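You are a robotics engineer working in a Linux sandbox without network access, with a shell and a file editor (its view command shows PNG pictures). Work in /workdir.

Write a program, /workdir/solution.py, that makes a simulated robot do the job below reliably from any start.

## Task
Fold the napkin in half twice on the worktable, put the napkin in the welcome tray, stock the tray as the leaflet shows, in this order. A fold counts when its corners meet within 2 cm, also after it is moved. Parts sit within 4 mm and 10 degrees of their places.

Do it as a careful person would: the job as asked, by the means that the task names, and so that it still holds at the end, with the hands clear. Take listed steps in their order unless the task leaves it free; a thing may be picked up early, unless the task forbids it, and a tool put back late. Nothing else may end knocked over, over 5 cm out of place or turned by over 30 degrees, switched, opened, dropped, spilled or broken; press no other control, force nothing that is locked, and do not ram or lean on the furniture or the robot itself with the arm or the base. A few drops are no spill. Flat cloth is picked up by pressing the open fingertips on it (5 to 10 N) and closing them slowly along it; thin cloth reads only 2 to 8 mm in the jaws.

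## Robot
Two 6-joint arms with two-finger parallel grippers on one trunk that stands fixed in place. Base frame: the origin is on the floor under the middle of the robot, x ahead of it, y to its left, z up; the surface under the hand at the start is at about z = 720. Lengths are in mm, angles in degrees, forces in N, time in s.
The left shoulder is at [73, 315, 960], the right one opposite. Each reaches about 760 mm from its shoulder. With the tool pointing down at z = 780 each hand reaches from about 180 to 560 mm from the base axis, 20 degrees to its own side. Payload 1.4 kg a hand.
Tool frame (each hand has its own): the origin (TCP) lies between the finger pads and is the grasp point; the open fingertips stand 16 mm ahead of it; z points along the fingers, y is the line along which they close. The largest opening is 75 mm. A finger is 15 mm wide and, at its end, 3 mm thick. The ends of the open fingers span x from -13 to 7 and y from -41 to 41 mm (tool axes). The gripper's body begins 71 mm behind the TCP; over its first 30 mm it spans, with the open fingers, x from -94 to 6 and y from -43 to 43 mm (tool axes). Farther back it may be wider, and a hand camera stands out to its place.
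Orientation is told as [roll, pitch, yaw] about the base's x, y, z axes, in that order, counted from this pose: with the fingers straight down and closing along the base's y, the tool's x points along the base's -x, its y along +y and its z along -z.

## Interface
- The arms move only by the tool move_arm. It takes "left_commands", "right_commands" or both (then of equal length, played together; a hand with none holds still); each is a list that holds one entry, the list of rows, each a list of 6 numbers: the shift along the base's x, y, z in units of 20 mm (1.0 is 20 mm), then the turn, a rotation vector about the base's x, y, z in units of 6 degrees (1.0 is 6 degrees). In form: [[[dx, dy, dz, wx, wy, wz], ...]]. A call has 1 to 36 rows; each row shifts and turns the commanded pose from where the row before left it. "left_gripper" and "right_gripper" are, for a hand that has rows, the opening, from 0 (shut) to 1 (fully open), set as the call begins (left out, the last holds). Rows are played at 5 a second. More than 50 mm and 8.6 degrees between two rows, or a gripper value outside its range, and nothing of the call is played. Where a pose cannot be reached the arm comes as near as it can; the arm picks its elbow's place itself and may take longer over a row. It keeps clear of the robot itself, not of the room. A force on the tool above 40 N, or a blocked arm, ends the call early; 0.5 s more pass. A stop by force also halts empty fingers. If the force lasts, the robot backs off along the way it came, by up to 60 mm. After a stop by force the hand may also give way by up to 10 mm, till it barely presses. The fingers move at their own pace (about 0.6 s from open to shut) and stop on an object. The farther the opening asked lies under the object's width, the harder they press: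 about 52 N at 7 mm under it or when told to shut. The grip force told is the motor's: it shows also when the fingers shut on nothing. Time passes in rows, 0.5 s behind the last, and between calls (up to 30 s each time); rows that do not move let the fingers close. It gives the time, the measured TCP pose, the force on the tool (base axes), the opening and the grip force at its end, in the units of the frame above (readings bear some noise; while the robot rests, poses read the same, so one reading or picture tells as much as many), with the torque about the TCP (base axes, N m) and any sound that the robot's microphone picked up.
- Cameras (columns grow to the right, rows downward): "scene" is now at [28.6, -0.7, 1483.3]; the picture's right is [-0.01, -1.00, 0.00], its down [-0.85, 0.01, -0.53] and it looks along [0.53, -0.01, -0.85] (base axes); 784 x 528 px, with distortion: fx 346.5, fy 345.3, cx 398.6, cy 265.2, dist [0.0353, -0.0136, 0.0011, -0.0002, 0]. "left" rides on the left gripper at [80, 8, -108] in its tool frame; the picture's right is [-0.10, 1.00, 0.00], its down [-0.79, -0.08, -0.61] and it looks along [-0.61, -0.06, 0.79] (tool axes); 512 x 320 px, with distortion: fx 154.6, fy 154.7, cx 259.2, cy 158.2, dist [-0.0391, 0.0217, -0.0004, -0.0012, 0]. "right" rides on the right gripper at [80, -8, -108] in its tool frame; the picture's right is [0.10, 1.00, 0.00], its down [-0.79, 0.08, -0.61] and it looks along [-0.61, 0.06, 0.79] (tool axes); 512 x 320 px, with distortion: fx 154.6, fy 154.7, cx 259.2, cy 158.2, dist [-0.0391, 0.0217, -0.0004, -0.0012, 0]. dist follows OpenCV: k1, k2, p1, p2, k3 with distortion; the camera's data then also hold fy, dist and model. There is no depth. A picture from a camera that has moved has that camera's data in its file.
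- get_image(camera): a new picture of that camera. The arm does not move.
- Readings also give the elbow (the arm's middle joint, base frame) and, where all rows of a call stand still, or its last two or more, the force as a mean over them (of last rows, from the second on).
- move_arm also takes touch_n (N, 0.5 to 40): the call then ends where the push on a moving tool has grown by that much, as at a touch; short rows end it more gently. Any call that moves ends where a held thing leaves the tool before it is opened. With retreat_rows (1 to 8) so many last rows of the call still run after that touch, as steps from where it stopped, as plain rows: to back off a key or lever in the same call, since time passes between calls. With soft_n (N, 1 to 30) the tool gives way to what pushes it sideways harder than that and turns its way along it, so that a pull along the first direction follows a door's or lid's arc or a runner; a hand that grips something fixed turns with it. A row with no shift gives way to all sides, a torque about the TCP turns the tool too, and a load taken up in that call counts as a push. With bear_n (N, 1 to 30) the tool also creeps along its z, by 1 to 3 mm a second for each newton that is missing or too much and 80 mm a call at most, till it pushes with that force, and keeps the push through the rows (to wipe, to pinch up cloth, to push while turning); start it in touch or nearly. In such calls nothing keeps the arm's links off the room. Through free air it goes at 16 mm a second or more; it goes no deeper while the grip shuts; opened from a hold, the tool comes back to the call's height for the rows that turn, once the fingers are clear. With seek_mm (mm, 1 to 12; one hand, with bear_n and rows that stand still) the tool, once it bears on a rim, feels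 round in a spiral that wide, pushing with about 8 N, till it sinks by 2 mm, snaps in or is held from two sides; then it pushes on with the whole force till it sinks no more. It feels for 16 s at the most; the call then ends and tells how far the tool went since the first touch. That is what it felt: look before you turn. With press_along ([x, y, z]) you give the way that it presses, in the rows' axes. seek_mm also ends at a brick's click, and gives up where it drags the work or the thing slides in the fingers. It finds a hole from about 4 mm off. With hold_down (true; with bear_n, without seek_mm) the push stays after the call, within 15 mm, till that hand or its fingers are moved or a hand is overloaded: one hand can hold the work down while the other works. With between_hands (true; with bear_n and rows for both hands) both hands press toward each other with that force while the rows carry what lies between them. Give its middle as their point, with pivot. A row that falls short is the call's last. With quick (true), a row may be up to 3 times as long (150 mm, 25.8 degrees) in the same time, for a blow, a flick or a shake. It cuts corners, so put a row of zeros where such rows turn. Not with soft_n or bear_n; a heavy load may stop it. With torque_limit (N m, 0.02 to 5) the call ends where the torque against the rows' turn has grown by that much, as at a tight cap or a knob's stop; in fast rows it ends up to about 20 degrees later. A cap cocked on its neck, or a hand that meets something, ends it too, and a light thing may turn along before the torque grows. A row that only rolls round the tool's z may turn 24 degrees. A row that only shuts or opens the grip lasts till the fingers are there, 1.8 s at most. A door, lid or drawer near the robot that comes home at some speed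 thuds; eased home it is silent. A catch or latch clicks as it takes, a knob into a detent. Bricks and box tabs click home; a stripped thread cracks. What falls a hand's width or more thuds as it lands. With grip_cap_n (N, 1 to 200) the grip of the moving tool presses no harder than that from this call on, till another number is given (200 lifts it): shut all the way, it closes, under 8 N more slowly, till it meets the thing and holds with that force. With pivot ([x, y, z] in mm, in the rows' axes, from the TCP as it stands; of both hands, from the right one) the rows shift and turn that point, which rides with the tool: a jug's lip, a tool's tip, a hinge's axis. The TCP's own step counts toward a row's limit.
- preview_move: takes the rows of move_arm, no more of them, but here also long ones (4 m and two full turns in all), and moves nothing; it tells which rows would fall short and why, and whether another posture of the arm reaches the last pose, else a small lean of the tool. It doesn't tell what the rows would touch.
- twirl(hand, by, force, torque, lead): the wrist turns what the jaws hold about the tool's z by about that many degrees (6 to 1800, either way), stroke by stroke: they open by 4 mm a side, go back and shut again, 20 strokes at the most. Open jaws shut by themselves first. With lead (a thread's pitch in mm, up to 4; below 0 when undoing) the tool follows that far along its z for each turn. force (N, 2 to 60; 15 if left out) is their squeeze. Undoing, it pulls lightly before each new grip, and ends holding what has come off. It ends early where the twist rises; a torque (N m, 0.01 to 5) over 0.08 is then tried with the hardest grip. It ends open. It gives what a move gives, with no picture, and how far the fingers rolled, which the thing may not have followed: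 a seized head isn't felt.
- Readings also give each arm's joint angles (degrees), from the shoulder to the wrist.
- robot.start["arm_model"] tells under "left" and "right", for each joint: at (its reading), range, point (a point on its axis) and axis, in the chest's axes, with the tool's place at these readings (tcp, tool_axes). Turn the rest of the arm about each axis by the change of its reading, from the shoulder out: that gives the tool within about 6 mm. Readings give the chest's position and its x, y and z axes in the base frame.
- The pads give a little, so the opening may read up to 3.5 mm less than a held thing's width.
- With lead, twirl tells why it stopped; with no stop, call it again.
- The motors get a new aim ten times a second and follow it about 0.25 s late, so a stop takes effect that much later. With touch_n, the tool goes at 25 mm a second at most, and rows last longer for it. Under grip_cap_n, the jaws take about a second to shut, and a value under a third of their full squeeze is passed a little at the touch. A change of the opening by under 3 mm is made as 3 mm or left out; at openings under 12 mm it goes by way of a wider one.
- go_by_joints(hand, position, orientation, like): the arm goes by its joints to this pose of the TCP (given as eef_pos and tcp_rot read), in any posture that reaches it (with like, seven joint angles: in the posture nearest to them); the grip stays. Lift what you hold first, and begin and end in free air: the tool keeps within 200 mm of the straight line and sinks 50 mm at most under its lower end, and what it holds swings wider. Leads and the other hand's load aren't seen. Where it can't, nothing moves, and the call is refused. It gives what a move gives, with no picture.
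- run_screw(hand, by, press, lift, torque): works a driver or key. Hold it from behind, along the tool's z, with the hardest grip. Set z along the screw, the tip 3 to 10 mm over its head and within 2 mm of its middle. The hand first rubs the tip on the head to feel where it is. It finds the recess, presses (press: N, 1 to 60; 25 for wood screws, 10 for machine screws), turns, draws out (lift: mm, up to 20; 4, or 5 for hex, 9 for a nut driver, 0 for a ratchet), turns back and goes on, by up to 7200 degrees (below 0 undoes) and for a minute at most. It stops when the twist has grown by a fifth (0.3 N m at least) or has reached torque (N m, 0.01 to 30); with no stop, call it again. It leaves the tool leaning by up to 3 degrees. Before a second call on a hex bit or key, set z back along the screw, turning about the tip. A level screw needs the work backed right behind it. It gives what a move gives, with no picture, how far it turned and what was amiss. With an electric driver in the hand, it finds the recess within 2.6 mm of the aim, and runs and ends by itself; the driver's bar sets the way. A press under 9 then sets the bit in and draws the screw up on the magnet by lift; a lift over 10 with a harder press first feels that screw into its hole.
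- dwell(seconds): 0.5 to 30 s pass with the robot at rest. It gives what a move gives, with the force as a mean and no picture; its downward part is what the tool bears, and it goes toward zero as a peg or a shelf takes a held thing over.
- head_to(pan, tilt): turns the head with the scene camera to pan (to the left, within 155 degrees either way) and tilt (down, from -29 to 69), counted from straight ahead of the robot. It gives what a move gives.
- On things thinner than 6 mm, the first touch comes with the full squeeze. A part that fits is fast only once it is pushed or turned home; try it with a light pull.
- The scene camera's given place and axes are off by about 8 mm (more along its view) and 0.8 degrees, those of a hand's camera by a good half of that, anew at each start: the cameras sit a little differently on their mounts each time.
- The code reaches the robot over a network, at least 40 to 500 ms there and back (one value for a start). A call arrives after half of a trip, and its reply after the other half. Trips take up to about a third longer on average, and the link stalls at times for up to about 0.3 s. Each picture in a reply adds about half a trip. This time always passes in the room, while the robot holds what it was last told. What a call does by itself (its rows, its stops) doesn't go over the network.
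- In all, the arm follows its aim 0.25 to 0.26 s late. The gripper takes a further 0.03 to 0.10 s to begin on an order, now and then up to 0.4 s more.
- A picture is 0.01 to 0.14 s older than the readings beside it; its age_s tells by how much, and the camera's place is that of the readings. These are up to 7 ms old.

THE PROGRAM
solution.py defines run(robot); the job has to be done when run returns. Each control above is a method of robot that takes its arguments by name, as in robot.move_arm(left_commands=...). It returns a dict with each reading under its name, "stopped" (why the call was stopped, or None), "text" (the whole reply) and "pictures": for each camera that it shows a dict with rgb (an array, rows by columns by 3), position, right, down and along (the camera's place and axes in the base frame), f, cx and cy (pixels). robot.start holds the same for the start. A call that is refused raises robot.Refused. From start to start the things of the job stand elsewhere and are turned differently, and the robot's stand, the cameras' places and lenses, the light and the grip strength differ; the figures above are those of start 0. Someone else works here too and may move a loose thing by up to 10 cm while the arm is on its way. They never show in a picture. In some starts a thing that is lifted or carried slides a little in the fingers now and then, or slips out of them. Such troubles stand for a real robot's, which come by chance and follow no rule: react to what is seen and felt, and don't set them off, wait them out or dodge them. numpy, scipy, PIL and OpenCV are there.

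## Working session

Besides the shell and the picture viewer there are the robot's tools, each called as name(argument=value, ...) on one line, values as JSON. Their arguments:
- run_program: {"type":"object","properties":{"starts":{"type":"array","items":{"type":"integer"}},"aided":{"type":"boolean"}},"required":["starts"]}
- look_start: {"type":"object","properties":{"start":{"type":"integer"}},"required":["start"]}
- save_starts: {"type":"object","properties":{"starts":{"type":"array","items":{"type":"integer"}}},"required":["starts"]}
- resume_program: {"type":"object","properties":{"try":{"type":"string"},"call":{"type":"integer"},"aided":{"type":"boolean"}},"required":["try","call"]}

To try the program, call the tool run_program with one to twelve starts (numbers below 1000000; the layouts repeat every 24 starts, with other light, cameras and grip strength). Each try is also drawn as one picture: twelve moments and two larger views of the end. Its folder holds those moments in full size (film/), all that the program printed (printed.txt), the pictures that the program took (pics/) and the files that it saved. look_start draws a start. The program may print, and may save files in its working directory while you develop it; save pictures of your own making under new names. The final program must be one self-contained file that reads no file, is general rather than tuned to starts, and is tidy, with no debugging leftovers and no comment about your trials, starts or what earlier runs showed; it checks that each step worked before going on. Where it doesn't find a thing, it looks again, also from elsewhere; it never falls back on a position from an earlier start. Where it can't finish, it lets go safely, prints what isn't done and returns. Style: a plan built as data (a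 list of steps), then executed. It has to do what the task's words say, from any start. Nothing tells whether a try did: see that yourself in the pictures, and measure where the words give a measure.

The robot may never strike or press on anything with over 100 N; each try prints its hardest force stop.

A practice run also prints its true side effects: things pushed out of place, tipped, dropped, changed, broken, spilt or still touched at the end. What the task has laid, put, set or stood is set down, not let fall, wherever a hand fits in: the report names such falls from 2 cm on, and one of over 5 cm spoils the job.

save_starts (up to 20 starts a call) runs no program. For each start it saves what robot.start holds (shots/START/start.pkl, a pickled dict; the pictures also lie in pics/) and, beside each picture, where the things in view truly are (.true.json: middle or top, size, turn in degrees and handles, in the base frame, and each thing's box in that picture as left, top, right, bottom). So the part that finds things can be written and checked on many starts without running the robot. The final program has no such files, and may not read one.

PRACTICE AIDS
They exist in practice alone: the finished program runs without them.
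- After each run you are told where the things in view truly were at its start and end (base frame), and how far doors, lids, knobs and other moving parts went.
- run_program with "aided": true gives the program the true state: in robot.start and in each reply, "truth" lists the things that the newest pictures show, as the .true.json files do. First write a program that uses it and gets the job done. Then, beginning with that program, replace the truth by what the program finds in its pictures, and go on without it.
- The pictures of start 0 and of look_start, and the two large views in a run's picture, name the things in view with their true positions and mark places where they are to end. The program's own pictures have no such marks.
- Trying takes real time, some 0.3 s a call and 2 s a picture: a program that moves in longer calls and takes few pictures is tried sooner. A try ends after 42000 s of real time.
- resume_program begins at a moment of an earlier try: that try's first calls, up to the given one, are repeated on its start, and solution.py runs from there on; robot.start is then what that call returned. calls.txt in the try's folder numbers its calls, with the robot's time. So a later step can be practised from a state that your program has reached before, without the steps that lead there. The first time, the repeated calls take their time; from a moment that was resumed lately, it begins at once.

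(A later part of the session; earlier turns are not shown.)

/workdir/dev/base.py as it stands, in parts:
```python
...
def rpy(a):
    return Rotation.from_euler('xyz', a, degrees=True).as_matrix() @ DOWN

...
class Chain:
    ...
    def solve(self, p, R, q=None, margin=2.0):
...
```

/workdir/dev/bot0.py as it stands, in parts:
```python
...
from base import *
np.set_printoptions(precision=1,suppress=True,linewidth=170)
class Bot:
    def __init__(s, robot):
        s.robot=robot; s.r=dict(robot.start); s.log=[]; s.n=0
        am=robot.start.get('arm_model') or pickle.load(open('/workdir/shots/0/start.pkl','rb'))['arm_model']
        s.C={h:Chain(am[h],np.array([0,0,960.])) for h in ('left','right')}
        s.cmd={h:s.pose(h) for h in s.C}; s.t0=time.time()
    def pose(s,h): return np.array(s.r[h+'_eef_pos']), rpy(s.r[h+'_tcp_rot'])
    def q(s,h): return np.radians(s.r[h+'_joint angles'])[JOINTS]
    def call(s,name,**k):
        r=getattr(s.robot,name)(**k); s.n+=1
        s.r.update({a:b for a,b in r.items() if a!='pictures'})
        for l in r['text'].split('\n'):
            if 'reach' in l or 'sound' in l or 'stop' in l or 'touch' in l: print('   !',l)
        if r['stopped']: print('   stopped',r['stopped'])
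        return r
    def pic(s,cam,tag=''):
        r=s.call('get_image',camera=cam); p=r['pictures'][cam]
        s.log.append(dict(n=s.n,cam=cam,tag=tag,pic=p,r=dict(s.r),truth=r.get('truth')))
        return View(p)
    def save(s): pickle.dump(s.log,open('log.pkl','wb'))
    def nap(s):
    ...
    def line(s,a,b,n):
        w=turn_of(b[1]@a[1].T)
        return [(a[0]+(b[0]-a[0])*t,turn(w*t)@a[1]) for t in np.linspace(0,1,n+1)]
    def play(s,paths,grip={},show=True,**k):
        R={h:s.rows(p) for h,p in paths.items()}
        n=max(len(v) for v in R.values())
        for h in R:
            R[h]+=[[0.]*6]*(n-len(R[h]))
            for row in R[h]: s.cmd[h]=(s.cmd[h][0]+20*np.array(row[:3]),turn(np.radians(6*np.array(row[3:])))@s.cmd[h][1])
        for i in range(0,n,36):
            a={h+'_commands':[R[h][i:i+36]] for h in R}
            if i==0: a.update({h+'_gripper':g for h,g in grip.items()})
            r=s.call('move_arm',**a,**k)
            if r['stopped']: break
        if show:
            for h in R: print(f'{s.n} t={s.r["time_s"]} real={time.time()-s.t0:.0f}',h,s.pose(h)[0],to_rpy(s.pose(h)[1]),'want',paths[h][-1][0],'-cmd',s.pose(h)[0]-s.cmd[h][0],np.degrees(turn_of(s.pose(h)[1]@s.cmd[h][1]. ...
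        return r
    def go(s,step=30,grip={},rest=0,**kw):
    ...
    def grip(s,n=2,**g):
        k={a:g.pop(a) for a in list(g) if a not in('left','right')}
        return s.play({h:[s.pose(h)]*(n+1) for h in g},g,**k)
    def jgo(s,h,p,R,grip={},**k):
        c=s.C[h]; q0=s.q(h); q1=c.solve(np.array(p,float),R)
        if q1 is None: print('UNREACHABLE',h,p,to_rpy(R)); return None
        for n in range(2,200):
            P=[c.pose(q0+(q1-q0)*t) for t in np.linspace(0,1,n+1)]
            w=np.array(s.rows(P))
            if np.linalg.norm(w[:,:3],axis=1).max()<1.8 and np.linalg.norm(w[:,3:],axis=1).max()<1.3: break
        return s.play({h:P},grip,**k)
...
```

```bash
cd /workdir; head -42 runs/004_start18/printed.txt | cut -c1-190; grep -n "!\|UNREACH" runs/004_start5/printed.txt | cut -c1-200; stat -c '%y %n' runs/004_start*/solution.py runs/004_start*/log.pkl runs/004_start*/film.png
cat > dev/mont.py <<'E'
import sys,glob
from PIL import Image,ImageDraw
def mont(files,out,cols=3,scale=1.0,crop=None):
    ims=[Image.open(f).convert('RGB') for f in files]
    if crop: ims=[i.crop(crop) for i in ims]
    w=int(min(i.width for i in ims)*scale);h=int(min(i.height for i in ims)*scale)
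    W=Image.new('RGB',(w*cols,h*((len(ims)+cols-1)//cols)))
    for k,(i,f) in enumerate(zip(ims,files)):
        i=i.resize((w,h),Image.LANCZOS);ImageDraw.Draw(i).text((3,3),f.split('/')[-1][:-4],fill=(0,255,0))
        W.paste(i,((k%cols)*w,(k//cols)*h))
    W.save(out)
if __name__=='__main__':
    cols=int(sys.argv[1]);scale=float(sys.argv[2]);a=sys.argv[3:];crop=None
    if a[0][0].isdigit(): crop=tuple(map(int,a[0].split(',')));a=a[1:]
    mont(a,'/workdir/dev/a.png',cols,scale,crop)
E
ls runs/004_start18/pics/*.png | xargs -n1 basename | tr '\n' ' '
```

```text
1 t=4.2 real=2 left [245.9 553.1 961.5] [-0.2  0.9  0.3] want [250. 560. 960.] -cmd [-4.1 -6.9  1.5] [-0.2  0.9  0.3] F [-2.1, -3.8, -1.9] o 75.0 0.1
1 t=4.2 real=2 right [ 252.4 -560.6  960.3] [-1.1 -0.4 -1. ] want [ 250. -560.  960.] -cmd [ 2.4 -0.6  0.3] [-1.1 -0.4 -1. ] F [-2.2, 2.4, -1.8] o 75.0 0.0
4 t=9.2 real=6 right [ 394.6 -345.1  901.7] [0.4 0.7 1.7] want [ 402. -341.  900.] -cmd [-7.6 -4.6  2.6] [-0.2  0.7  1.7] F [-4.2, 1.4, -1.0] o 75.0 0.1
6 t=11.6 real=8 right [ 410.1 -415.7  826.7] [ 0.  -0.8 -2.4] want [ 402. -421.  820.] -cmd [0.6 0.9 9.8] [-0.2 -0.1 -0.7] F [-0.1, 0.7, 1.0] o 75.0 0.0
8 t=13.9 real=10 right [ 403.4 -423.1  782.4] [ 0.5 13.4 -0.2] want [ 402. -421.  790.] -cmd [ 2.2 -1.4  2.4] [ 0.1 -1.7 -1. ] F [-6.1, 1.4, 1.8] o 75.0 0.1
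10 t=18.4 real=13 right [409.3  13.7 855.7] [-0.5 -0.1 31.9] want [407.  10. 850.] -cmd [4.5 2.1 8.4] [ 0.8 -1.7  1. ] F [-7.1, -4.7, 0.3] o 75.0 0.0
12 t=20.4 real=15 right [388.9  -2.8 777.1] [-1.4  6.4 30.1] want [406.9   9.9 799.9] -cmd [-13.2 -10.7 -14.3] [-3.5  3.1  1.1] F [5.5, 5.9, -2.7] o 75.0 0.0
14 t=22.6 real=16 right [408.2  13.1 862.6] [-0.1 -0.1 29.9] want [388.9  -2.8 857.1] -cmd [ 6.1  5.2 -8.8] [ 0.8 -1.9  0.8] F [-1.1, -0.1, 0.3] o 75.0 0.1
15 t=24.8 real=17 right [543.8 -35.8 871.3] [ -1.  -24.5   1.8] want [560. -30. 880.] -cmd [-10.5  -0.6 -17.6] [-1.5  3.5  1.9] F [6.6, 3.7, 0.3] o 75.0 0.0
17 t=27.2 real=19 right [ 599.4 -112.5  803.4] [  0.4 -30.3  -3.1] want [ 599.9 -110.   799.9] -cmd [-10.8  -3.4 -14.1] [-1.2  3.2 -1.1] F [4.9, 1.8, -0.5] o 75.0 0.0
UNREACHABLE right [600, 40, 830] [  0. -35.   0.]
19 t=30.5 real=21 right [ 419.1 -192.8  907.1] [ 0.5 -3.7 38.5] want [ 400. -200.  900.] -cmd [ 8.4  3.4 -7.3] [-0.6 -1.2 -1.9] F [4.3, 2.4, 1.0] o 75.0 0.1
20 t=32.8 real=23 left [285.  351.7 876.6] [  0.6 -12.6  -2.2] want [289. 343. 880.] -cmd [-7.2  4.9 -1.2] [ 0.6  2.9 -1.9] F [1.7, 1.2, -0.3] o 75.0 0.1
21 t=34.2 real=24 left [285.2 349.  831.4] [  0.4 -13.9  -0.6] want [285.  351.7 826.6] -cmd [-7.   2.2  3.6] [ 0.3  1.7 -0.3] F [0.3, 1.5, 1.6] o 75.0 0.1
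23 t=36.2 real=25 left [298.3 350.8 872.4] [  1.1 -17.   -0.7] want [285.2 349.  881.4] -cmd [ 6.1  4.  -5.4] [ 1.  -1.5 -0.2] F [-0.6, 0.7, -0.8] o 75.0 0.1
24 t=37.8 real=26 left [364.  286.5 886.7] [ -1.5 -14.9  -1.6] want [370. 291. 880.] -cmd [ 0.1 -0.2  1.3] [-0.5 -1.4 -2.1] F [-2.3, 0.1, 0.0] o 75.0 0.1
25 t=39.1 real=27 left [360.  286.1 843.2] [ -1.4 -12.3  -0.1] want [364.  286.5 836.7] -cmd [-3.9 -0.6  7.8] [-0.4  1.2 -0.6] F [0.0, 0.0, -0.3] o 75.0 0.0
27 t=41.1 real=29 left [369.1 286.3 879. ] [ -1.4 -14.4  -0.1] want [360.  286.1 893.2] -cmd [ 5.2 -0.4 -6.4] [-0.4 -0.9 -0.6] F [0.1, 0.4, -0.5] o 75.0 0.1
28 t=42.7 real=29 left [277.5 254.1 886.1] [ -0.5 -14.2  -1.1] want [276. 255. 880.] -cmd [ 6.7 -1.5 -0.3] [-0.9 -0.1 -1.8] F [1.3, 0.7, 0.5] o 75.0 0.1
29 t=44.0 real=31 left [264.1 256.9 838.9] [  0.3 -12.2  -0.2] want [277.5 254.1 836.1] -cmd [-6.7  1.3  2.5] [-0.1  1.9 -0.7] F [0.0, 0.9, 1.6] o 75.0 0.1
31 t=46.0 real=32 left [276.8 254.7 880.4] [ -0.4 -15.5  -0. ] want [264.1 256.9 888.9] -cmd [ 6.  -0.9 -6. ] [-0.8 -1.4 -0.7] F [-0.3, 0.2, -0.8] o 75.0 0.3
32 t=49.0 real=34 left [546.7 325.9 890.3] [  1.1 -15.1   1. ] want [550.9 328.  880. ] -cmd [ 1.6 -2.9  4.2] [ 0.3 -1.4  0.6] F [-6.2, -2.1, -2.2] o 75.0 0.1
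33 t=50.4 real=35 left [541.3 327.6 847. ] [  1.1 -13.1   0.7] want [546.7 325.9 840.3] -cmd [-3.8 -1.2 10.9] [0.3 0.6 0.3] F [0.1, -1.2, 0.0] o 75.0 0.0
35 t=52.4 real=37 left [548.6 328.1 874. ] [  1.1 -13.9   0.7] want [541.3 327.6 897. ] -cmd [  3.5  -0.7 -12.1] [ 0.3 -0.2  0.3] F [0.5, 0.0, -2.5] o 75.0 0.0
36 t=55.0 real=38 left [342.6 490.7 889. ] [ -0.7 -12.4   1.5] want [348. 492. 880.] -cmd [-1.6 -1.9 -3.2] [-0.4  2.3  1.7] F [2.7, 0.6, 0.3] o 75.0 0.0
37 t=56.3 real=39 left [341.4 490.8 849.7] [ -0.3 -13.6   0.2] want [342.6 490.7 839. ] -cmd [-2.8 -1.8  7.5] [0.  1.1 0.5] F [1.4, -0.6, 0.5] o 75.0 0.0
39 t=58.3 real=41 left [345.6 493.6 885.4] [  0.4 -14.7  -0.1] want [341.4 490.8 899.7] -cmd [ 1.4  1.  -6.8] [0.7 0.  0.4] F [0.4, 0.4, -0.5] o 75.0 0.1
40 t=62.1 real=43 left [377.   57.3 909.1] [-2.3 -0.5 -2. ] want [379.9  60.1 899.9] -cmd [-1.3 -1.9  2.8] [-1.4 -0.5 -1.8] F [-5.3, 1.9, -0.9] o 75.0 0.1
41 t=65.1 real=45 right [ 374.7 -135.   939.3] [  4.6 -52.5  85.5] want [ 379.9 -130.   940. ] -cmd [-2.  -4.4 -6.9] [-2.8  2.8 -1.5] F [4.1, 0.9, 1.0] o 75.0 0.2
44 t=69.8 real=49 left [381.2  83.  889.1] [ -1.    0.6 -86.3] want [380.  80. 900.] -cmd [-2.3  0.8 -7.8] [0.3 1.7 3.2] F [4.0, -3.9, -0.3] o 75.0 0.0
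47 t=73.8 real=52 left [383.2  82.  889.3] [ -0.6   0.4 -88.6] want [381.2  83.  889.1] -cmd [-0.3 -0.2 -7.6] [0.1 1.3 0.9] F [4.1, -2.9, -0.1] o 0.0 40.0
47 t=73.8 real=52 right [ 376.9 -131.8  941.6] [  1.4 -54.4  89.3] want [ 376.2 -131.8  942.3] -cmd [ 0.2 -1.2 -4.6] [-1.   0.8 -0.2] F [3.9, -0.5, 0.1] o 0.0 43.3
50 t=77.9 real=56 left [383.1  82.4 889. ] [ -0.7   0.5 -88.5] want [383.2  82.  889.3] -cmd [-0.4  0.2 -7.9] [0.2 1.4 1. ] F [0.2, -0.3, -0.5] o 38.1 0.1
50 t=77.9 real=56 right [ 376.7 -131.9  941.7] [  1.4 -54.4  89.3] want [ 376.9 -131.8  941.6] -cmd [ 0.  -1.3 -4.5] [-1.   0.8 -0.2] F [3.7, -0.2, 0.8] o 38.1 0.0
53 t=80.4 real=58 left [383.4  82.4 889.3] [ -0.6   0.5 -88.7] want [384.1  82.4 889. ] -cmd [-1.1  0.2 -7.6] [0.2 1.3 0.8] F [2.8, -2.9, 0.6] o 38.1 0.0
54 t=81.5 real=59 left [383.6  82.4 889.4] [ -0.6   0.4 -88.8] want [384.4  82.4 889.3] -cmd [-1.9  0.2 -7.5] [0.1 1.3 0.7] F [1.7, -2.9, -0.7] o 38.1 0.1
55 t=82.7 real=59 left [383.6  82.9 889.2] [ -0.6   0.4 -88.9] want [384.6  82.4 889.4] -cmd [-2.9  0.7 -7.7] [0.1 1.3 0.6] F [1.9, -1.1, -1.1] o 38.1 0.0
56 t=83.8 real=60 left [384.5  83.6 889.1] [ -0.6   0.4 -88.9] want [385.6  82.9 889.2] -cmd [-4.   1.4 -7.8] [0.1 1.3 0.6] F [0.1, -1.0, -1.4] o 38.1 0.1
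57 t=85.0 real=61 left [384.7  83.7 889.2] [ -0.6   0.5 -89. ] want [386.5  83.6 889.1] -cmd [-5.8  1.5 -7.7] [0.2 1.3 0.5] F [-2.1, 1.4, -1.5] o 38.1 0.1
58 t=86.1 real=62 left [385.5  82.4 890.4] [ -0.4   0.3 -89.1] want [382.7  83.7 889.2] -cmd [-3.   0.2 -6.5] [0.  1.1 0.4] F [-0.3, 0.1, -1.8] o 38.1 0.1
59 t=87.3 real=63 left [385.   81.7 890.5] [ -0.4   0.3 -89.2] want [383.5  82.4 890.4] -cmd [-1.5 -0.5 -6.4] [0.  1.1 0.3] F [1.3, -0.3, -0.3] o 38.1 0.0
60 t=88.4 real=63 left [385.   81.6 890.6] [ -0.4   0.2 -89.2] want [384.   81.7 890.5] -cmd [-0.5 -0.6 -6.3] [-0.1  1.1  0.3] F [2.1, -1.4, 0.3] o 38.1 0.1
11:UNREACHABLE right [600, 40, 830] [  0. -35.   0.]
19:   ! left hand out of reach, approached as far as the arm can: row 5 (row 5: the arm would meet the robot's body; short by 32.0 mm and 0.0 degrees)
21:   ! left hand out of reach, approached as far as the arm can: row 1 (row 1: the arm would meet the robot's body; short by 24.0 mm and 0.0 degrees)
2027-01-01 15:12:46.183108461 +0000 runs/004_start18/solution.py
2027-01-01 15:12:47.881139495 +0000 runs/004_start5/solution.py
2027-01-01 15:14:01.160654620 +0000 runs/004_start18/log.pkl
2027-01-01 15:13:43.676653882 +0000 runs/004_start5/log.pkl
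1970-01-01 00:00:00.000000000 +0000 runs/004_start18/film.png
1970-01-01 00:00:00.000000000 +0000 runs/004_start5/film.png
000_left.png 000_right.png 000_scene.png 004_scene.png 006_right.png 009_right.png 011_right.png 014_right.png 016_right.png 020_right.png 022_right.png 027_left.png 032_left.png 037_left.png 042_left.png 047_left.png 052_right.png 053_scene.png 055_right.png 056_scene.png 058_right.png 059_left.png 062_right.png 063_left.png 
```

```bash
cd /workdir/runs/004_start18/pics; python3 ../../../dev/mont.py 2 1.55 006_right.png 009_right.png 014_right.png 016_right.png 020_right.png 022_right.png; cp ../../../dev/a.png ../../../dev/b.png;  python3 ../../../dev/mont.py 2 1.55 027_left.png 032_left.png 042_left.png 047_left.png 052_right.png 055_right.png
```

```text
Traceback (most recent call last):
  File "/workdir/runs/004_start18/pics/../../../dev/mont.py", line 14, in <module>
    if a[0][0].isdigit(): crop=tuple(map(int,a[0].split(',')));a=a[1:]
                               ~~~~~^^^^^^^^^^^^^^^^^^^^^^^^^^
ValueError: invalid literal for int() with base 10: '006_right.png'
Traceback (most recent call last):
  File "/workdir/runs/004_start18/pics/../../../dev/mont.py", line 14, in <module>
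    if a[0][0].isdigit(): crop=tuple(map(int,a[0].split(',')));a=a[1:]
                               ~~~~~^^^^^^^^^^^^^^^^^^^^^^^^^^
ValueError: invalid literal for int() with base 10: '027_left.png'
```

View /workdir/dev/b.png

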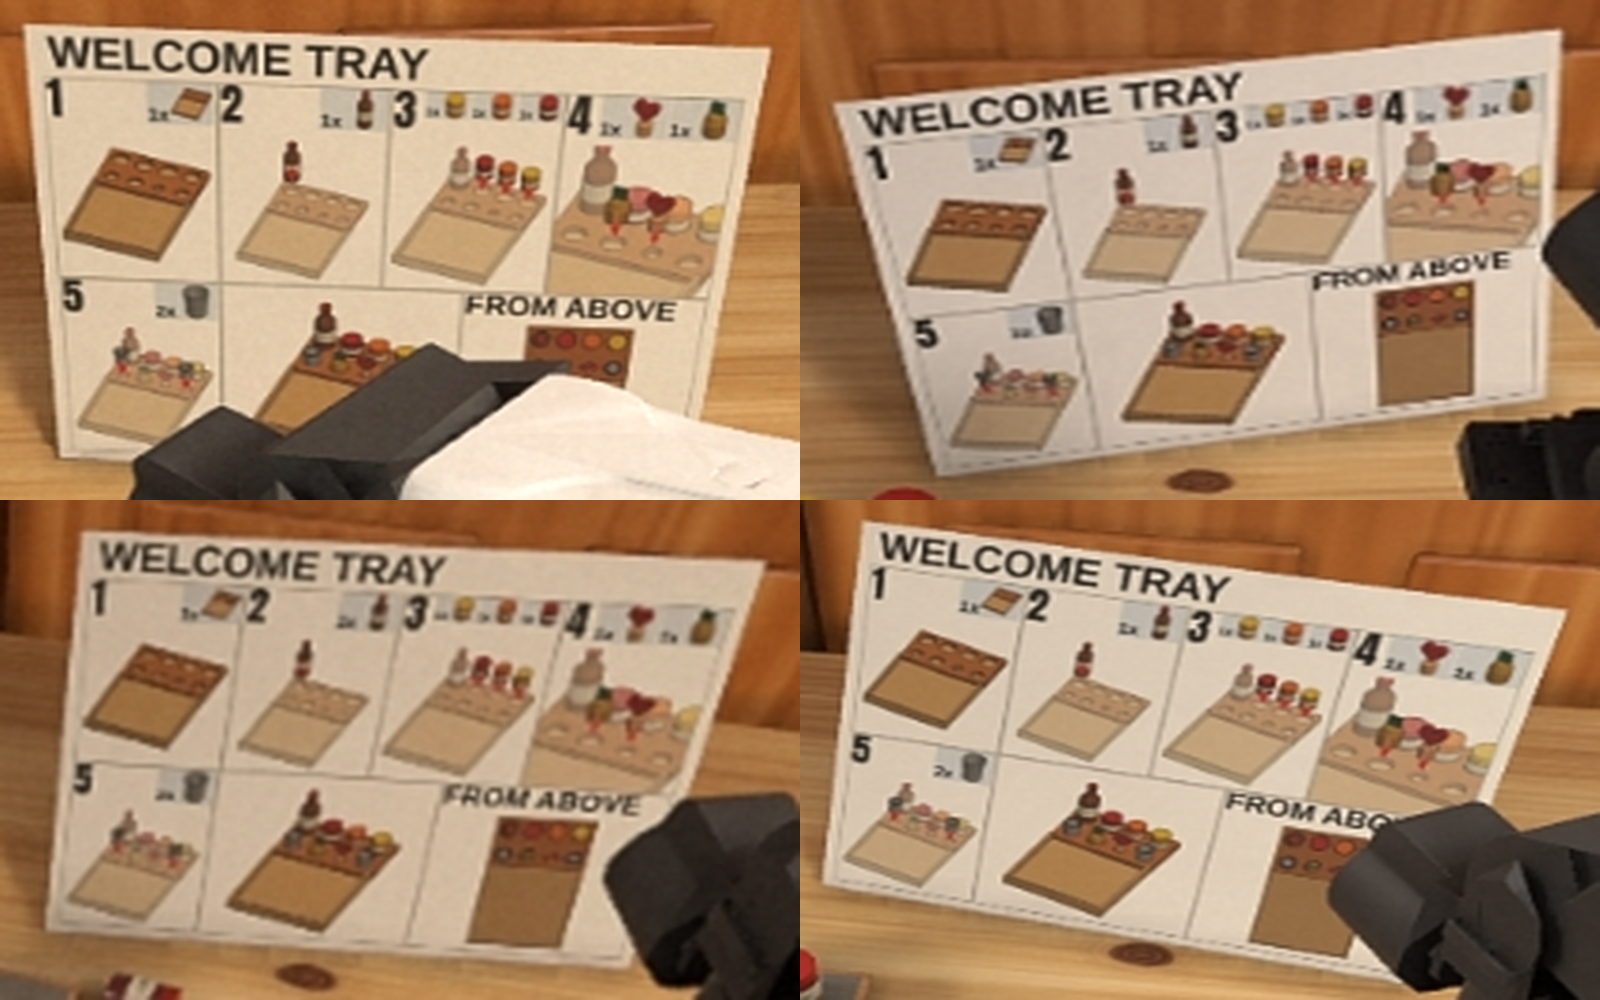

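View /workdir/dev/a.png

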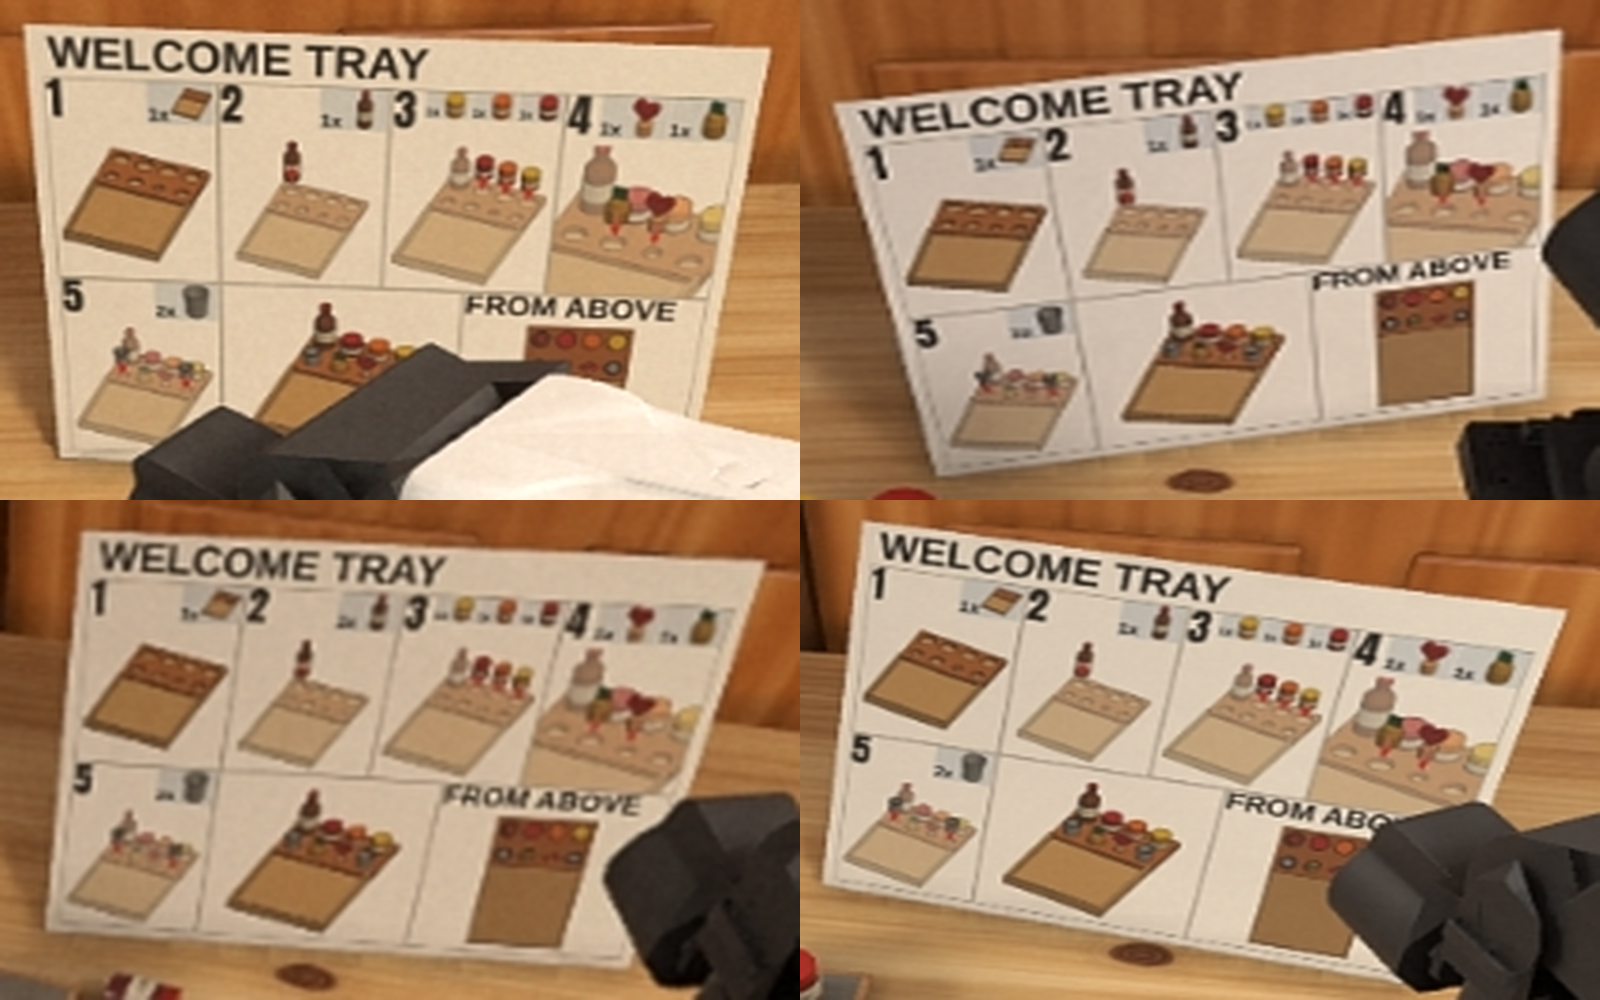

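```bash
cd /workdir; sed -i "s/if a\[0\]\[0\].isdigit():/if ',' in a[0]:/" dev/mont.py; cd runs/004_start18/pics; python3 ../../../dev/mont.py 3 1.0 006_right.png 009_right.png 014_right.png 016_right.png 020_right.png 022_right.png 027_left.png 032_left.png 042_left.png 047_left.png 052_right.png 055_right.png && echo ok
```

```text
ok
```

View /workdir/dev/a.png

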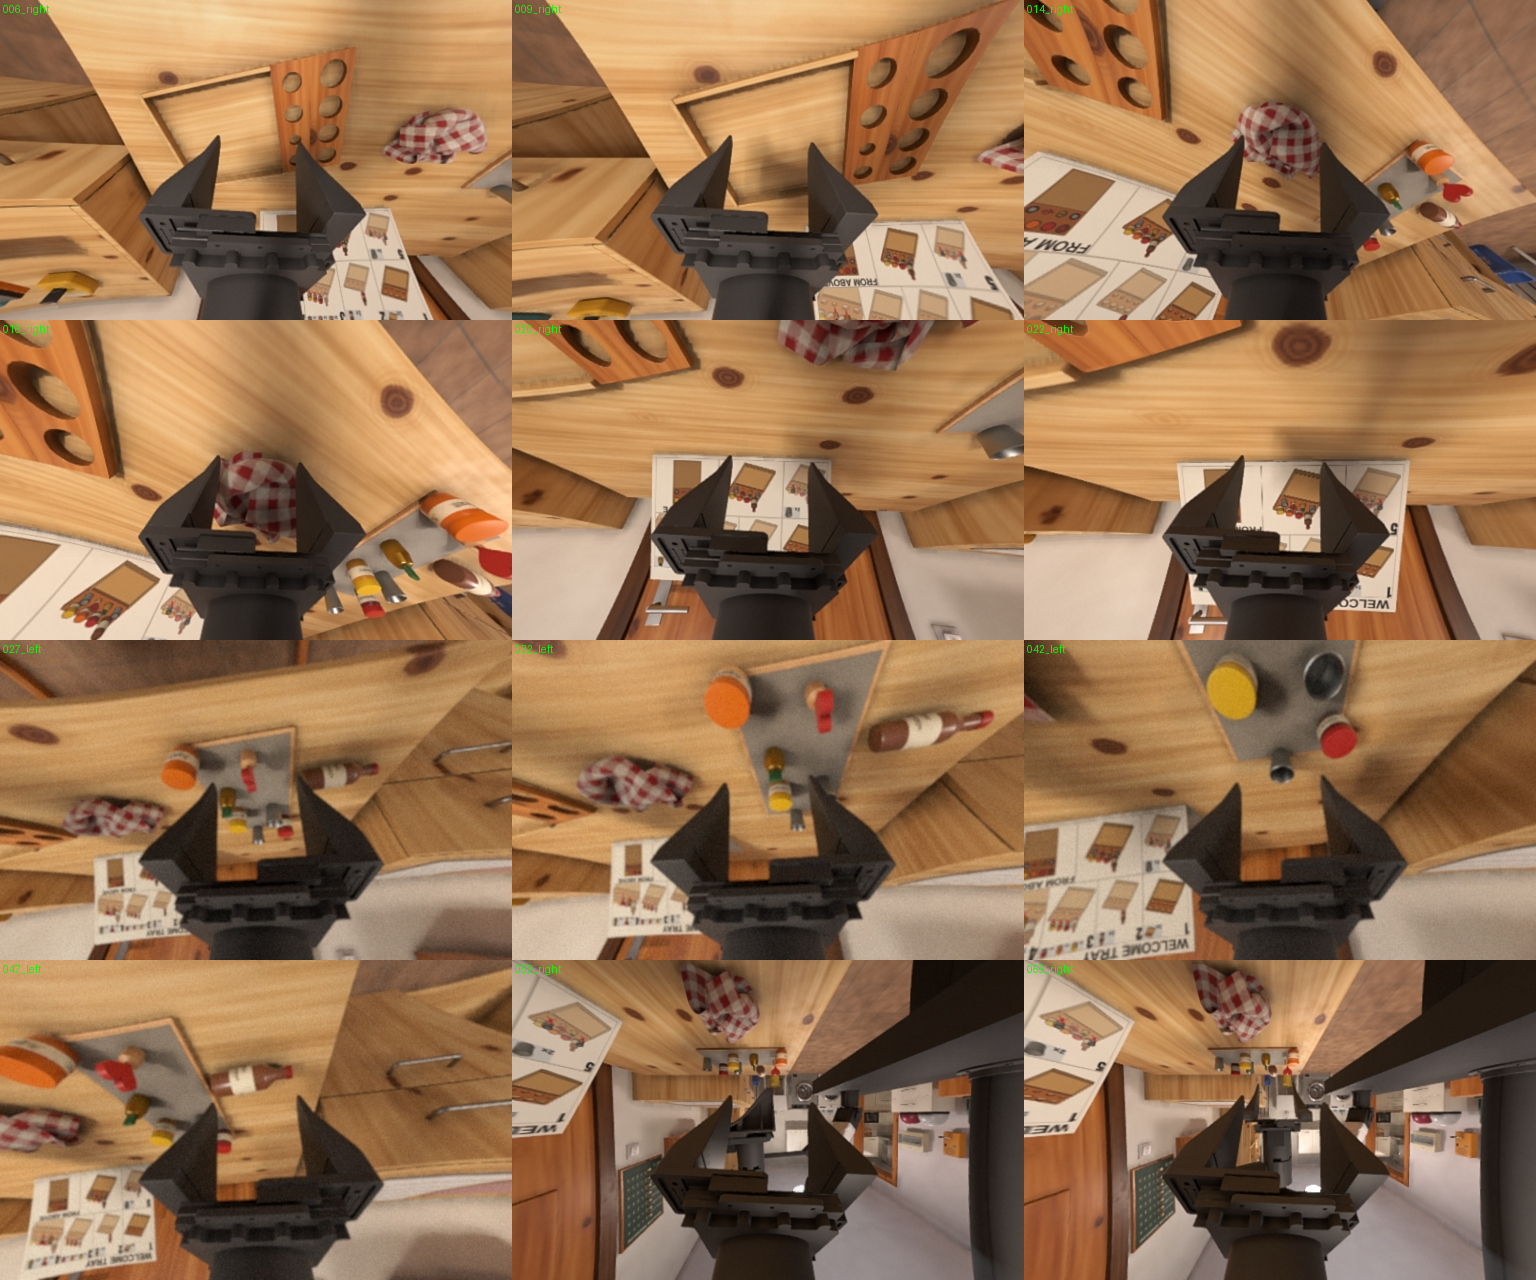

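```bash
cd /workdir
python3 - <<'E'
import re
s=open('/workdir/dev/bot0.py').read()
s=s.replace("np.set_printoptions","_F=open('log.txt','w')\ndef print(*a):\n    _F.write(' '.join(str(x) for x in a)+'\\n');_F.flush()\nnp.set_printoptions",1)
s=s.replace("        if show:\n","        for h in R: s.moves.append((h,s.cmd[h],s.pose(h),s.q(h),s.r[h+'_contact_force'],s.r[h+'_ft_torque'],s.r['time_s'],s.tag))\n        if show:\n")
s=s.replace("s.log=[];","s.log=[]; s.moves=[]; s.tag='';")
s=s.replace("def save(s): pickle.dump(s.log,open('log.pkl','wb'))","def save(s): pickle.dump(s.log,open('log.pkl','wb')); pickle.dump(s.moves,open('moves.pkl','wb'))")
open('/workdir/dev/bot0.py','w').write(s)
E
cat > solution.py <<'E'
import sys; sys.path.insert(0,'/workdir/dev')
from bot0 import *
def run(robot):
    b=Bot(robot); rng=np.random.default_rng(1)
    b.go(left=([250,560,960],rpy([0,0,0])),right=([250,-560,960],rpy([0,0,0])))
    b.call('head_to',pan=0,tilt=62); b.pic('scene')
    b.call('head_to',pan=20,tilt=62); b.pic('scene')
    b.call('head_to',pan=-20,tilt=62); b.pic('scene')
    b.call('head_to',pan=0,tilt=50); b.pic('scene')
    # friction, both arms at once
    b.go(left=([380,200,920],rpy([0,-10,0])),right=([380,-200,920],rpy([0,-10,0])))
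    qc={h:b.C[h].solve(*b.cmd[h],b.q(h)) for h in b.C}; q0=dict(qc)
    for i in range(24):
        amp=[3,3,1,.5][i%4]
        P={}
        for h in b.C:
            q1=(q0[h] if amp==3 else qc[h])+np.radians(amp)*rng.uniform(-1,1,6)*[1,.6,.6,1,1.5,2]
            n=[3,8][(i//4)%2]
            P[h]=[b.C[h].pose(qc[h]+(q1-qc[h])*t) for t in np.linspace(0,1,n+1)]; qc[h]=q1
        b.tag='move%d'%n; b.play(P); b.tag='rest'; b.play({h:[P[h][-1]]*3 for h in P})
    b.tag=''
    b.go(left=([250,560,960],rpy([0,0,0])))
    for p,R in [([400,-300,860],[0,0,0]),([400,-300,800],[0,0,0]),([400,-300,800],[0,0,80]),([400,-300,800],[0,0,-80]),([520,-300,800],[0,0,0]),([400,-300,800],[0,0,0]),([620,-300,820],[0,-30,0]),([450,-500,800],[0,0,-30]),([400,-120,840],[0,0,30]),([330,-200,820],[0,20,0]),([330,-200,820],[0,-20,0]),([330,0,840],[0,0,40]),([330,0,840],[0,0,100]),([330,0,840],[0,0,-40])]:
        if b.jgo('right',p,rpy(R)): b.grip(right=1); b.pic('right')
    b.jgo('right',[300,-300,950],rpy([0,0,0]));b.jgo('right',[250,-560,960],rpy([0,0,0]))
    for p,R in [([400,300,920],[0,0,0]),([400,300,920],[0,0,80]),([400,300,920],[0,0,-80]),([500,300,920],[0,-10,0]),([330,130,900],[0,0,-30]),([330,100,820],[0,0,-30]),([330,0,820],[0,0,-100]),([330,0,820],[0,0,20])]:
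        if b.jgo('left',p,rpy(R)): b.grip(left=1); b.pic('left')
    b.save()
E
```

```text
(no output)
```

run_program(starts=[2,8,19,44], aided=true)

```text
start 2: the program ran to its end; ended at 184 s after 127 calls; force stops 0; side effects: none; picture: runs/005_start2/film.png
truly, at the start (base frame, mm): napkin middle [507.0, 90.0, 742.0], its own corners [[512.0, 88.0, 720.0], [553.0, 10.0, 725.0], [451.0, 56.0, 721.0], [514.0, 182.0, 721.0]], 20% lying open; worktable top [710.0, 45.0, 720.0], turned -90.0 degrees; welcome tray top [589.0, -256.0, 726.0], turned 158.0 degrees; welcome tray middle [565.0, -314.0, 734.0], turned 158.0 degrees; schnapps flask middle [622.0, 447.0, 790.0], turned -78.0 degrees; cranberry jam jar middle [638.0, 369.0, 753.0], turned -78.0 degrees; apricot jam jar middle [387.0, 305.0, 753.0], turned -1.0 degrees; little honey jar middle [565.0, 354.0, 753.0], turned -78.0 degrees; pewter cup middle [501.0, 464.0, 751.0], turned 85.0 degrees; pewter cup middle [429.0, 436.0, 751.0], turned -13.0 degrees; souvenir cow bell middle [446.0, 292.0, 757.0], turned 97.0 degrees; wooden heart middle [394.0, 359.0, 759.0], turned -172.0 degrees; pantry board middle [522.0, 386.0, 724.0], turned -78.0 degrees
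truly, at the end (base frame, mm): napkin middle [507.0, 90.0, 742.0], its own corners [[512.0, 88.0, 720.0], [553.0, 10.0, 725.0], [451.0, 56.0, 721.0], [514.0, 182.0, 721.0]], 20% lying open; worktable top [710.0, 45.0, 720.0], turned -90.0 degrees; welcome tray top [589.0, -256.0, 726.0], turned 158.0 degrees; welcome tray middle [565.0, -314.0, 734.0], turned 158.0 degrees; schnapps flask middle [622.0, 447.0, 790.0], turned -78.0 degrees; cranberry jam jar middle [638.0, 369.0, 753.0], turned -78.0 degrees; apricot jam jar middle [387.0, 305.0, 753.0], turned -1.0 degrees; little honey jar middle [565.0, 354.0, 753.0], turned -78.0 degrees; pewter cup middle [501.0, 464.0, 751.0], turned 85.0 degrees; pewter cup middle [429.0, 436.0, 751.0], turned -13.0 degrees; souvenir cow bell middle [446.0, 292.0, 757.0], turned 97.0 degrees; wooden heart middle [394.0, 359.0, 759.0], turned -172.0 degrees; pantry board middle [522.0, 386.0, 724.0], turned -78.0 degrees

start 8: the program ran to its end; ended at 186 s after 127 calls; force stops 0; side effects: none; picture: runs/005_start8/film.png
truly, at the start (base frame, mm): napkin middle [457.0, -110.0, 742.0], its own corners [[462.0, -112.0, 720.0], [503.0, -190.0, 725.0], [401.0, -144.0, 721.0], [464.0, -18.0, 721.0]], 20% lying open; worktable top [660.0, -155.0, 720.0], turned -90.0 degrees; welcome tray top [424.0, -521.0, 726.0], turned -109.0 degrees; welcome tray middle [484.0, -542.0, 734.0], turned -109.0 degrees; schnapps flask middle [545.0, 251.0, 790.0], turned -126.0 degrees; cranberry jam jar middle [601.0, 118.0, 753.0], turned 89.0 degrees; apricot jam jar middle [313.0, 124.0, 753.0], turned -146.0 degrees; little honey jar middle [595.0, 184.0, 753.0], turned -83.0 degrees; pewter cup middle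 [263.0, 209.0, 736.0], turned -89.0 degrees; pewter cup middle [462.0, 259.0, 751.0], turned -26.0 degrees; souvenir cow bell middle [420.0, 140.0, 757.0], turned -90.0 degrees; wooden heart middle [370.0, 313.0, 730.0], turned 179.0 degrees; pantry board middle [460.0, 180.0, 724.0], turned -90.0 degrees
truly, at the end (base frame, mm): napkin middle [457.0, -110.0, 742.0], its own corners [[462.0, -112.0, 720.0], [503.0, -190.0, 725.0], [401.0, -144.0, 721.0], [464.0, -18.0, 721.0]], 20% lying open; worktable top [660.0, -155.0, 720.0], turned -90.0 degrees; welcome tray top [424.0, -521.0, 726.0], turned -109.0 degrees; welcome tray middle [484.0, -542.0, 734.0], turned -109.0 degrees; schnapps flask middle [545.0, 251.0, 790.0], turned -126.0 degrees; cranberry jam jar middle [601.0, 118.0, 753.0], turned 89.0 degrees; apricot jam jar middle [313.0, 124.0, 753.0], turned -146.0 degrees; little honey jar middle [595.0, 184.0, 753.0], turned -83.0 degrees; pewter cup middle [263.0, 209.0, 736.0], turned -89.0 degrees; pewter cup middle [462.0, 259.0, 751.0], turned -26.0 degrees; souvenir cow bell middle [420.0, 140.0, 757.0], turned -90.0 degrees; wooden heart middle [370.0, 313.0, 730.0], turned 179.0 degrees; pantry board middle [460.0, 180.0, 724.0], turned -90.0 degrees

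start 19: the program ran to its end; ended at 175 s after 127 calls; force stops 0; side effects: none; picture: runs/005_start19/film.png
truly, at the start (base frame, mm): napkin middle [507.0, -10.0, 742.0], its own corners [[512.0, -12.0, 720.0], [553.0, -90.0, 725.0], [451.0, -44.0, 721.0], [514.0, 82.0, 721.0]], 20% lying open; worktable top [710.0, -55.0, 720.0], turned -90.0 degrees; welcome tray top [550.0, -429.0, 726.0], turned 11.0 degrees; welcome tray middle [537.0, -367.0, 734.0], turned 11.0 degrees; schnapps flask middle [648.0, 323.0, 790.0], turned -95.0 degrees; cranberry jam jar middle [621.0, 251.0, 753.0], turned -89.0 degrees; apricot jam jar middle [401.0, 247.0, 753.0], turned -89.0 degrees; little honey jar middle [546.0, 250.0, 753.0], turned -89.0 degrees; pewter cup middle [551.0, 364.0, 751.0], turned 53.0 degrees; pewter cup middle [470.0, 328.0, 751.0], turned -89.0 degrees; souvenir cow bell middle [396.0, 151.0, 736.0], turned 9.0 degrees; wooden heart middle [329.0, 349.0, 735.0], turned 8.0 degrees; pantry board middle [510.0, 289.0, 724.0], turned -89.0 degrees
truly, at the end (base frame, mm): napkin middle [507.0, -10.0, 742.0], its own corners [[512.0, -12.0, 720.0], [553.0, -90.0, 725.0], [451.0, -44.0, 721.0], [514.0, 82.0, 721.0]], 20% lying open; worktable top [710.0, -55.0, 720.0], turned -90.0 degrees; welcome tray top [550.0, -429.0, 726.0], turned 11.0 degrees; welcome tray middle [537.0, -367.0, 734.0], turned 11.0 degrees; schnapps flask middle [648.0, 323.0, 790.0], turned -95.0 degrees; cranberry jam jar middle [621.0, 251.0, 753.0], turned -89.0 degrees; apricot jam jar middle [401.0, 247.0, 753.0], turned -89.0 degrees; little honey jar middle [546.0, 250.0, 753.0], turned -89.0 degrees; pewter cup middle [551.0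, 364.0, 751.0], turned 53.0 degrees; pewter cup middle [470.0, 328.0, 751.0], turned -89.0 degrees; souvenir cow bell middle [396.0, 151.0, 736.0], turned 9.0 degrees; wooden heart middle [329.0, 349.0, 735.0], turned 8.0 degrees; pantry board middle [510.0, 289.0, 724.0], turned -89.0 degrees

start 44: the program ran to its end; ended at 162 s after 127 calls; force stops 0; side effects: none; picture: runs/005_start44/film.png
truly, at the start (base frame, mm): napkin middle [507.0, -110.0, 742.0], its own corners [[512.0, -112.0, 720.0], [553.0, -190.0, 725.0], [451.0, -144.0, 721.0], [514.0, -18.0, 721.0]], 20% lying open; worktable top [710.0, -155.0, 720.0], turned -90.0 degrees; welcome tray top [565.0, -354.0, 726.0], turned 177.0 degrees; welcome tray middle [562.0, -417.0, 734.0], turned 177.0 degrees; schnapps flask middle [637.0, 217.0, 790.0], turned -96.0 degrees; cranberry jam jar middle [645.0, 45.0, 740.0], turned 170.0 degrees; apricot jam jar middle [401.0, 195.0, 753.0], turned -173.0 degrees; little honey jar middle [554.0, 145.0, 753.0], turned -96.0 degrees; pewter cup middle [561.0, 312.0, 736.0], turned -4.0 degrees; pewter cup middle [487.0, 232.0, 751.0], turned -96.0 degrees; souvenir cow bell middle [479.0, 153.0, 757.0], turned -96.0 degrees; wooden heart middle [435.0, 268.0, 759.0], turned -135.0 degrees; pantry board middle [523.0, 189.0, 724.0], turned -96.0 degrees
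truly, at the end (base frame, mm): napkin middle [507.0, -110.0, 742.0], its own corners [[512.0, -112.0, 720.0], [553.0, -190.0, 725.0], [451.0, -144.0, 721.0], [514.0, -18.0, 721.0]], 20% lying open; worktable top [710.0, -155.0, 720.0], turned -90.0 degrees; welcome tray top [565.0, -354.0, 726.0], turned 177.0 degrees; welcome tray middle [562.0, -417.0, 734.0], turned 177.0 degrees; schnapps flask middle [637.0, 217.0, 790.0], turned -96.0 degrees; cranberry jam jar middle [645.0, 45.0, 740.0], turned 170.0 degrees; apricot jam jar middle [401.0, 195.0, 753.0], turned -173.0 degrees; little honey jar middle [554.0, 145.0, 753.0], turned -96.0 degrees; souvenir cow bell middle [479.0, 153.0, 757.0], turned -96.0 degrees; wooden heart middle [435.0, 268.0, 759.0], turned -135.0 degrees; pantry board middle [523.0, 189.0, 724.0], turned -96.0 degrees
```

```bash
cd /workdir; stat -c '%y %n' runs/005_start*/solution.py runs/005_start*/log.pkl | cut -c12-19,36-; cat > dev/fric.py <<'E'
import sys,pickle; sys.path.insert(0,'/workdir/dev')
from base import *
np.set_printoptions(precision=2,suppress=True,linewidth=170)
am=pickle.load(open('/workdir/shots/0/start.pkl','rb'))['arm_model']
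C={h:Chain(am[h],np.array([0,0,960.])) for h in am}
from PIL import Image,ImageDraw
W=Image.new('RGB',(1500,1000),'white');D=ImageDraw.Draw(W)
row=0
for st in (2,8):
  M=pickle.load(open(f'runs/005_start{st}/moves.pkl','rb'))
  for h in C:
    m=[x for x in M if x[0]==h and x[7]]
    qc=np.degrees([C[h].solve(*x[1],x[3]) for x in m]); q=np.degrees([x[3] for x in m])
    for j in range(6):
        ox,oy=125+250*j,125+250*row
        D.line([ox-120,oy,ox+120,oy],fill='gray');D.line([ox,oy-120,ox,oy+120],fill='gray')
        for v in(-1,1): D.line([ox-120,oy+v*40,ox+120,oy+v*40],fill=(220,220,220));D.line([ox+v*30,oy-120,ox+v*30,oy+120],fill=(220,220,220))
        for i in range(2,len(m),2):
            # x: command minus previous position ; y: command minus final position
            for k,c in((i,'red' if m[i][7]=='move3' else 'orange'),(i+1,'blue')):
                x=np.clip(qc[i,j]-q[i-1,j],-4,4);y=qc[k,j]-q[k,j]
                D.ellipse([ox+30*x-2,oy-40*y-2,ox+30*x+2,oy-40*y+2],fill=c)
    row+=1
W.save('dev/a.png')
E
python3 dev/fric.py
```

```text
15:25:26 runs/005_start19/solution.py
15:25:26 runs/005_start2/solution.py
15:25:26 runs/005_start44/solution.py
15:25:25 runs/005_start8/solution.py
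15:27:39 runs/005_start19/log.pkl
15:27:42 runs/005_start2/log.pkl
15:27:28 runs/005_start44/log.pkl
15:27:47 runs/005_start8/log.pkl
```

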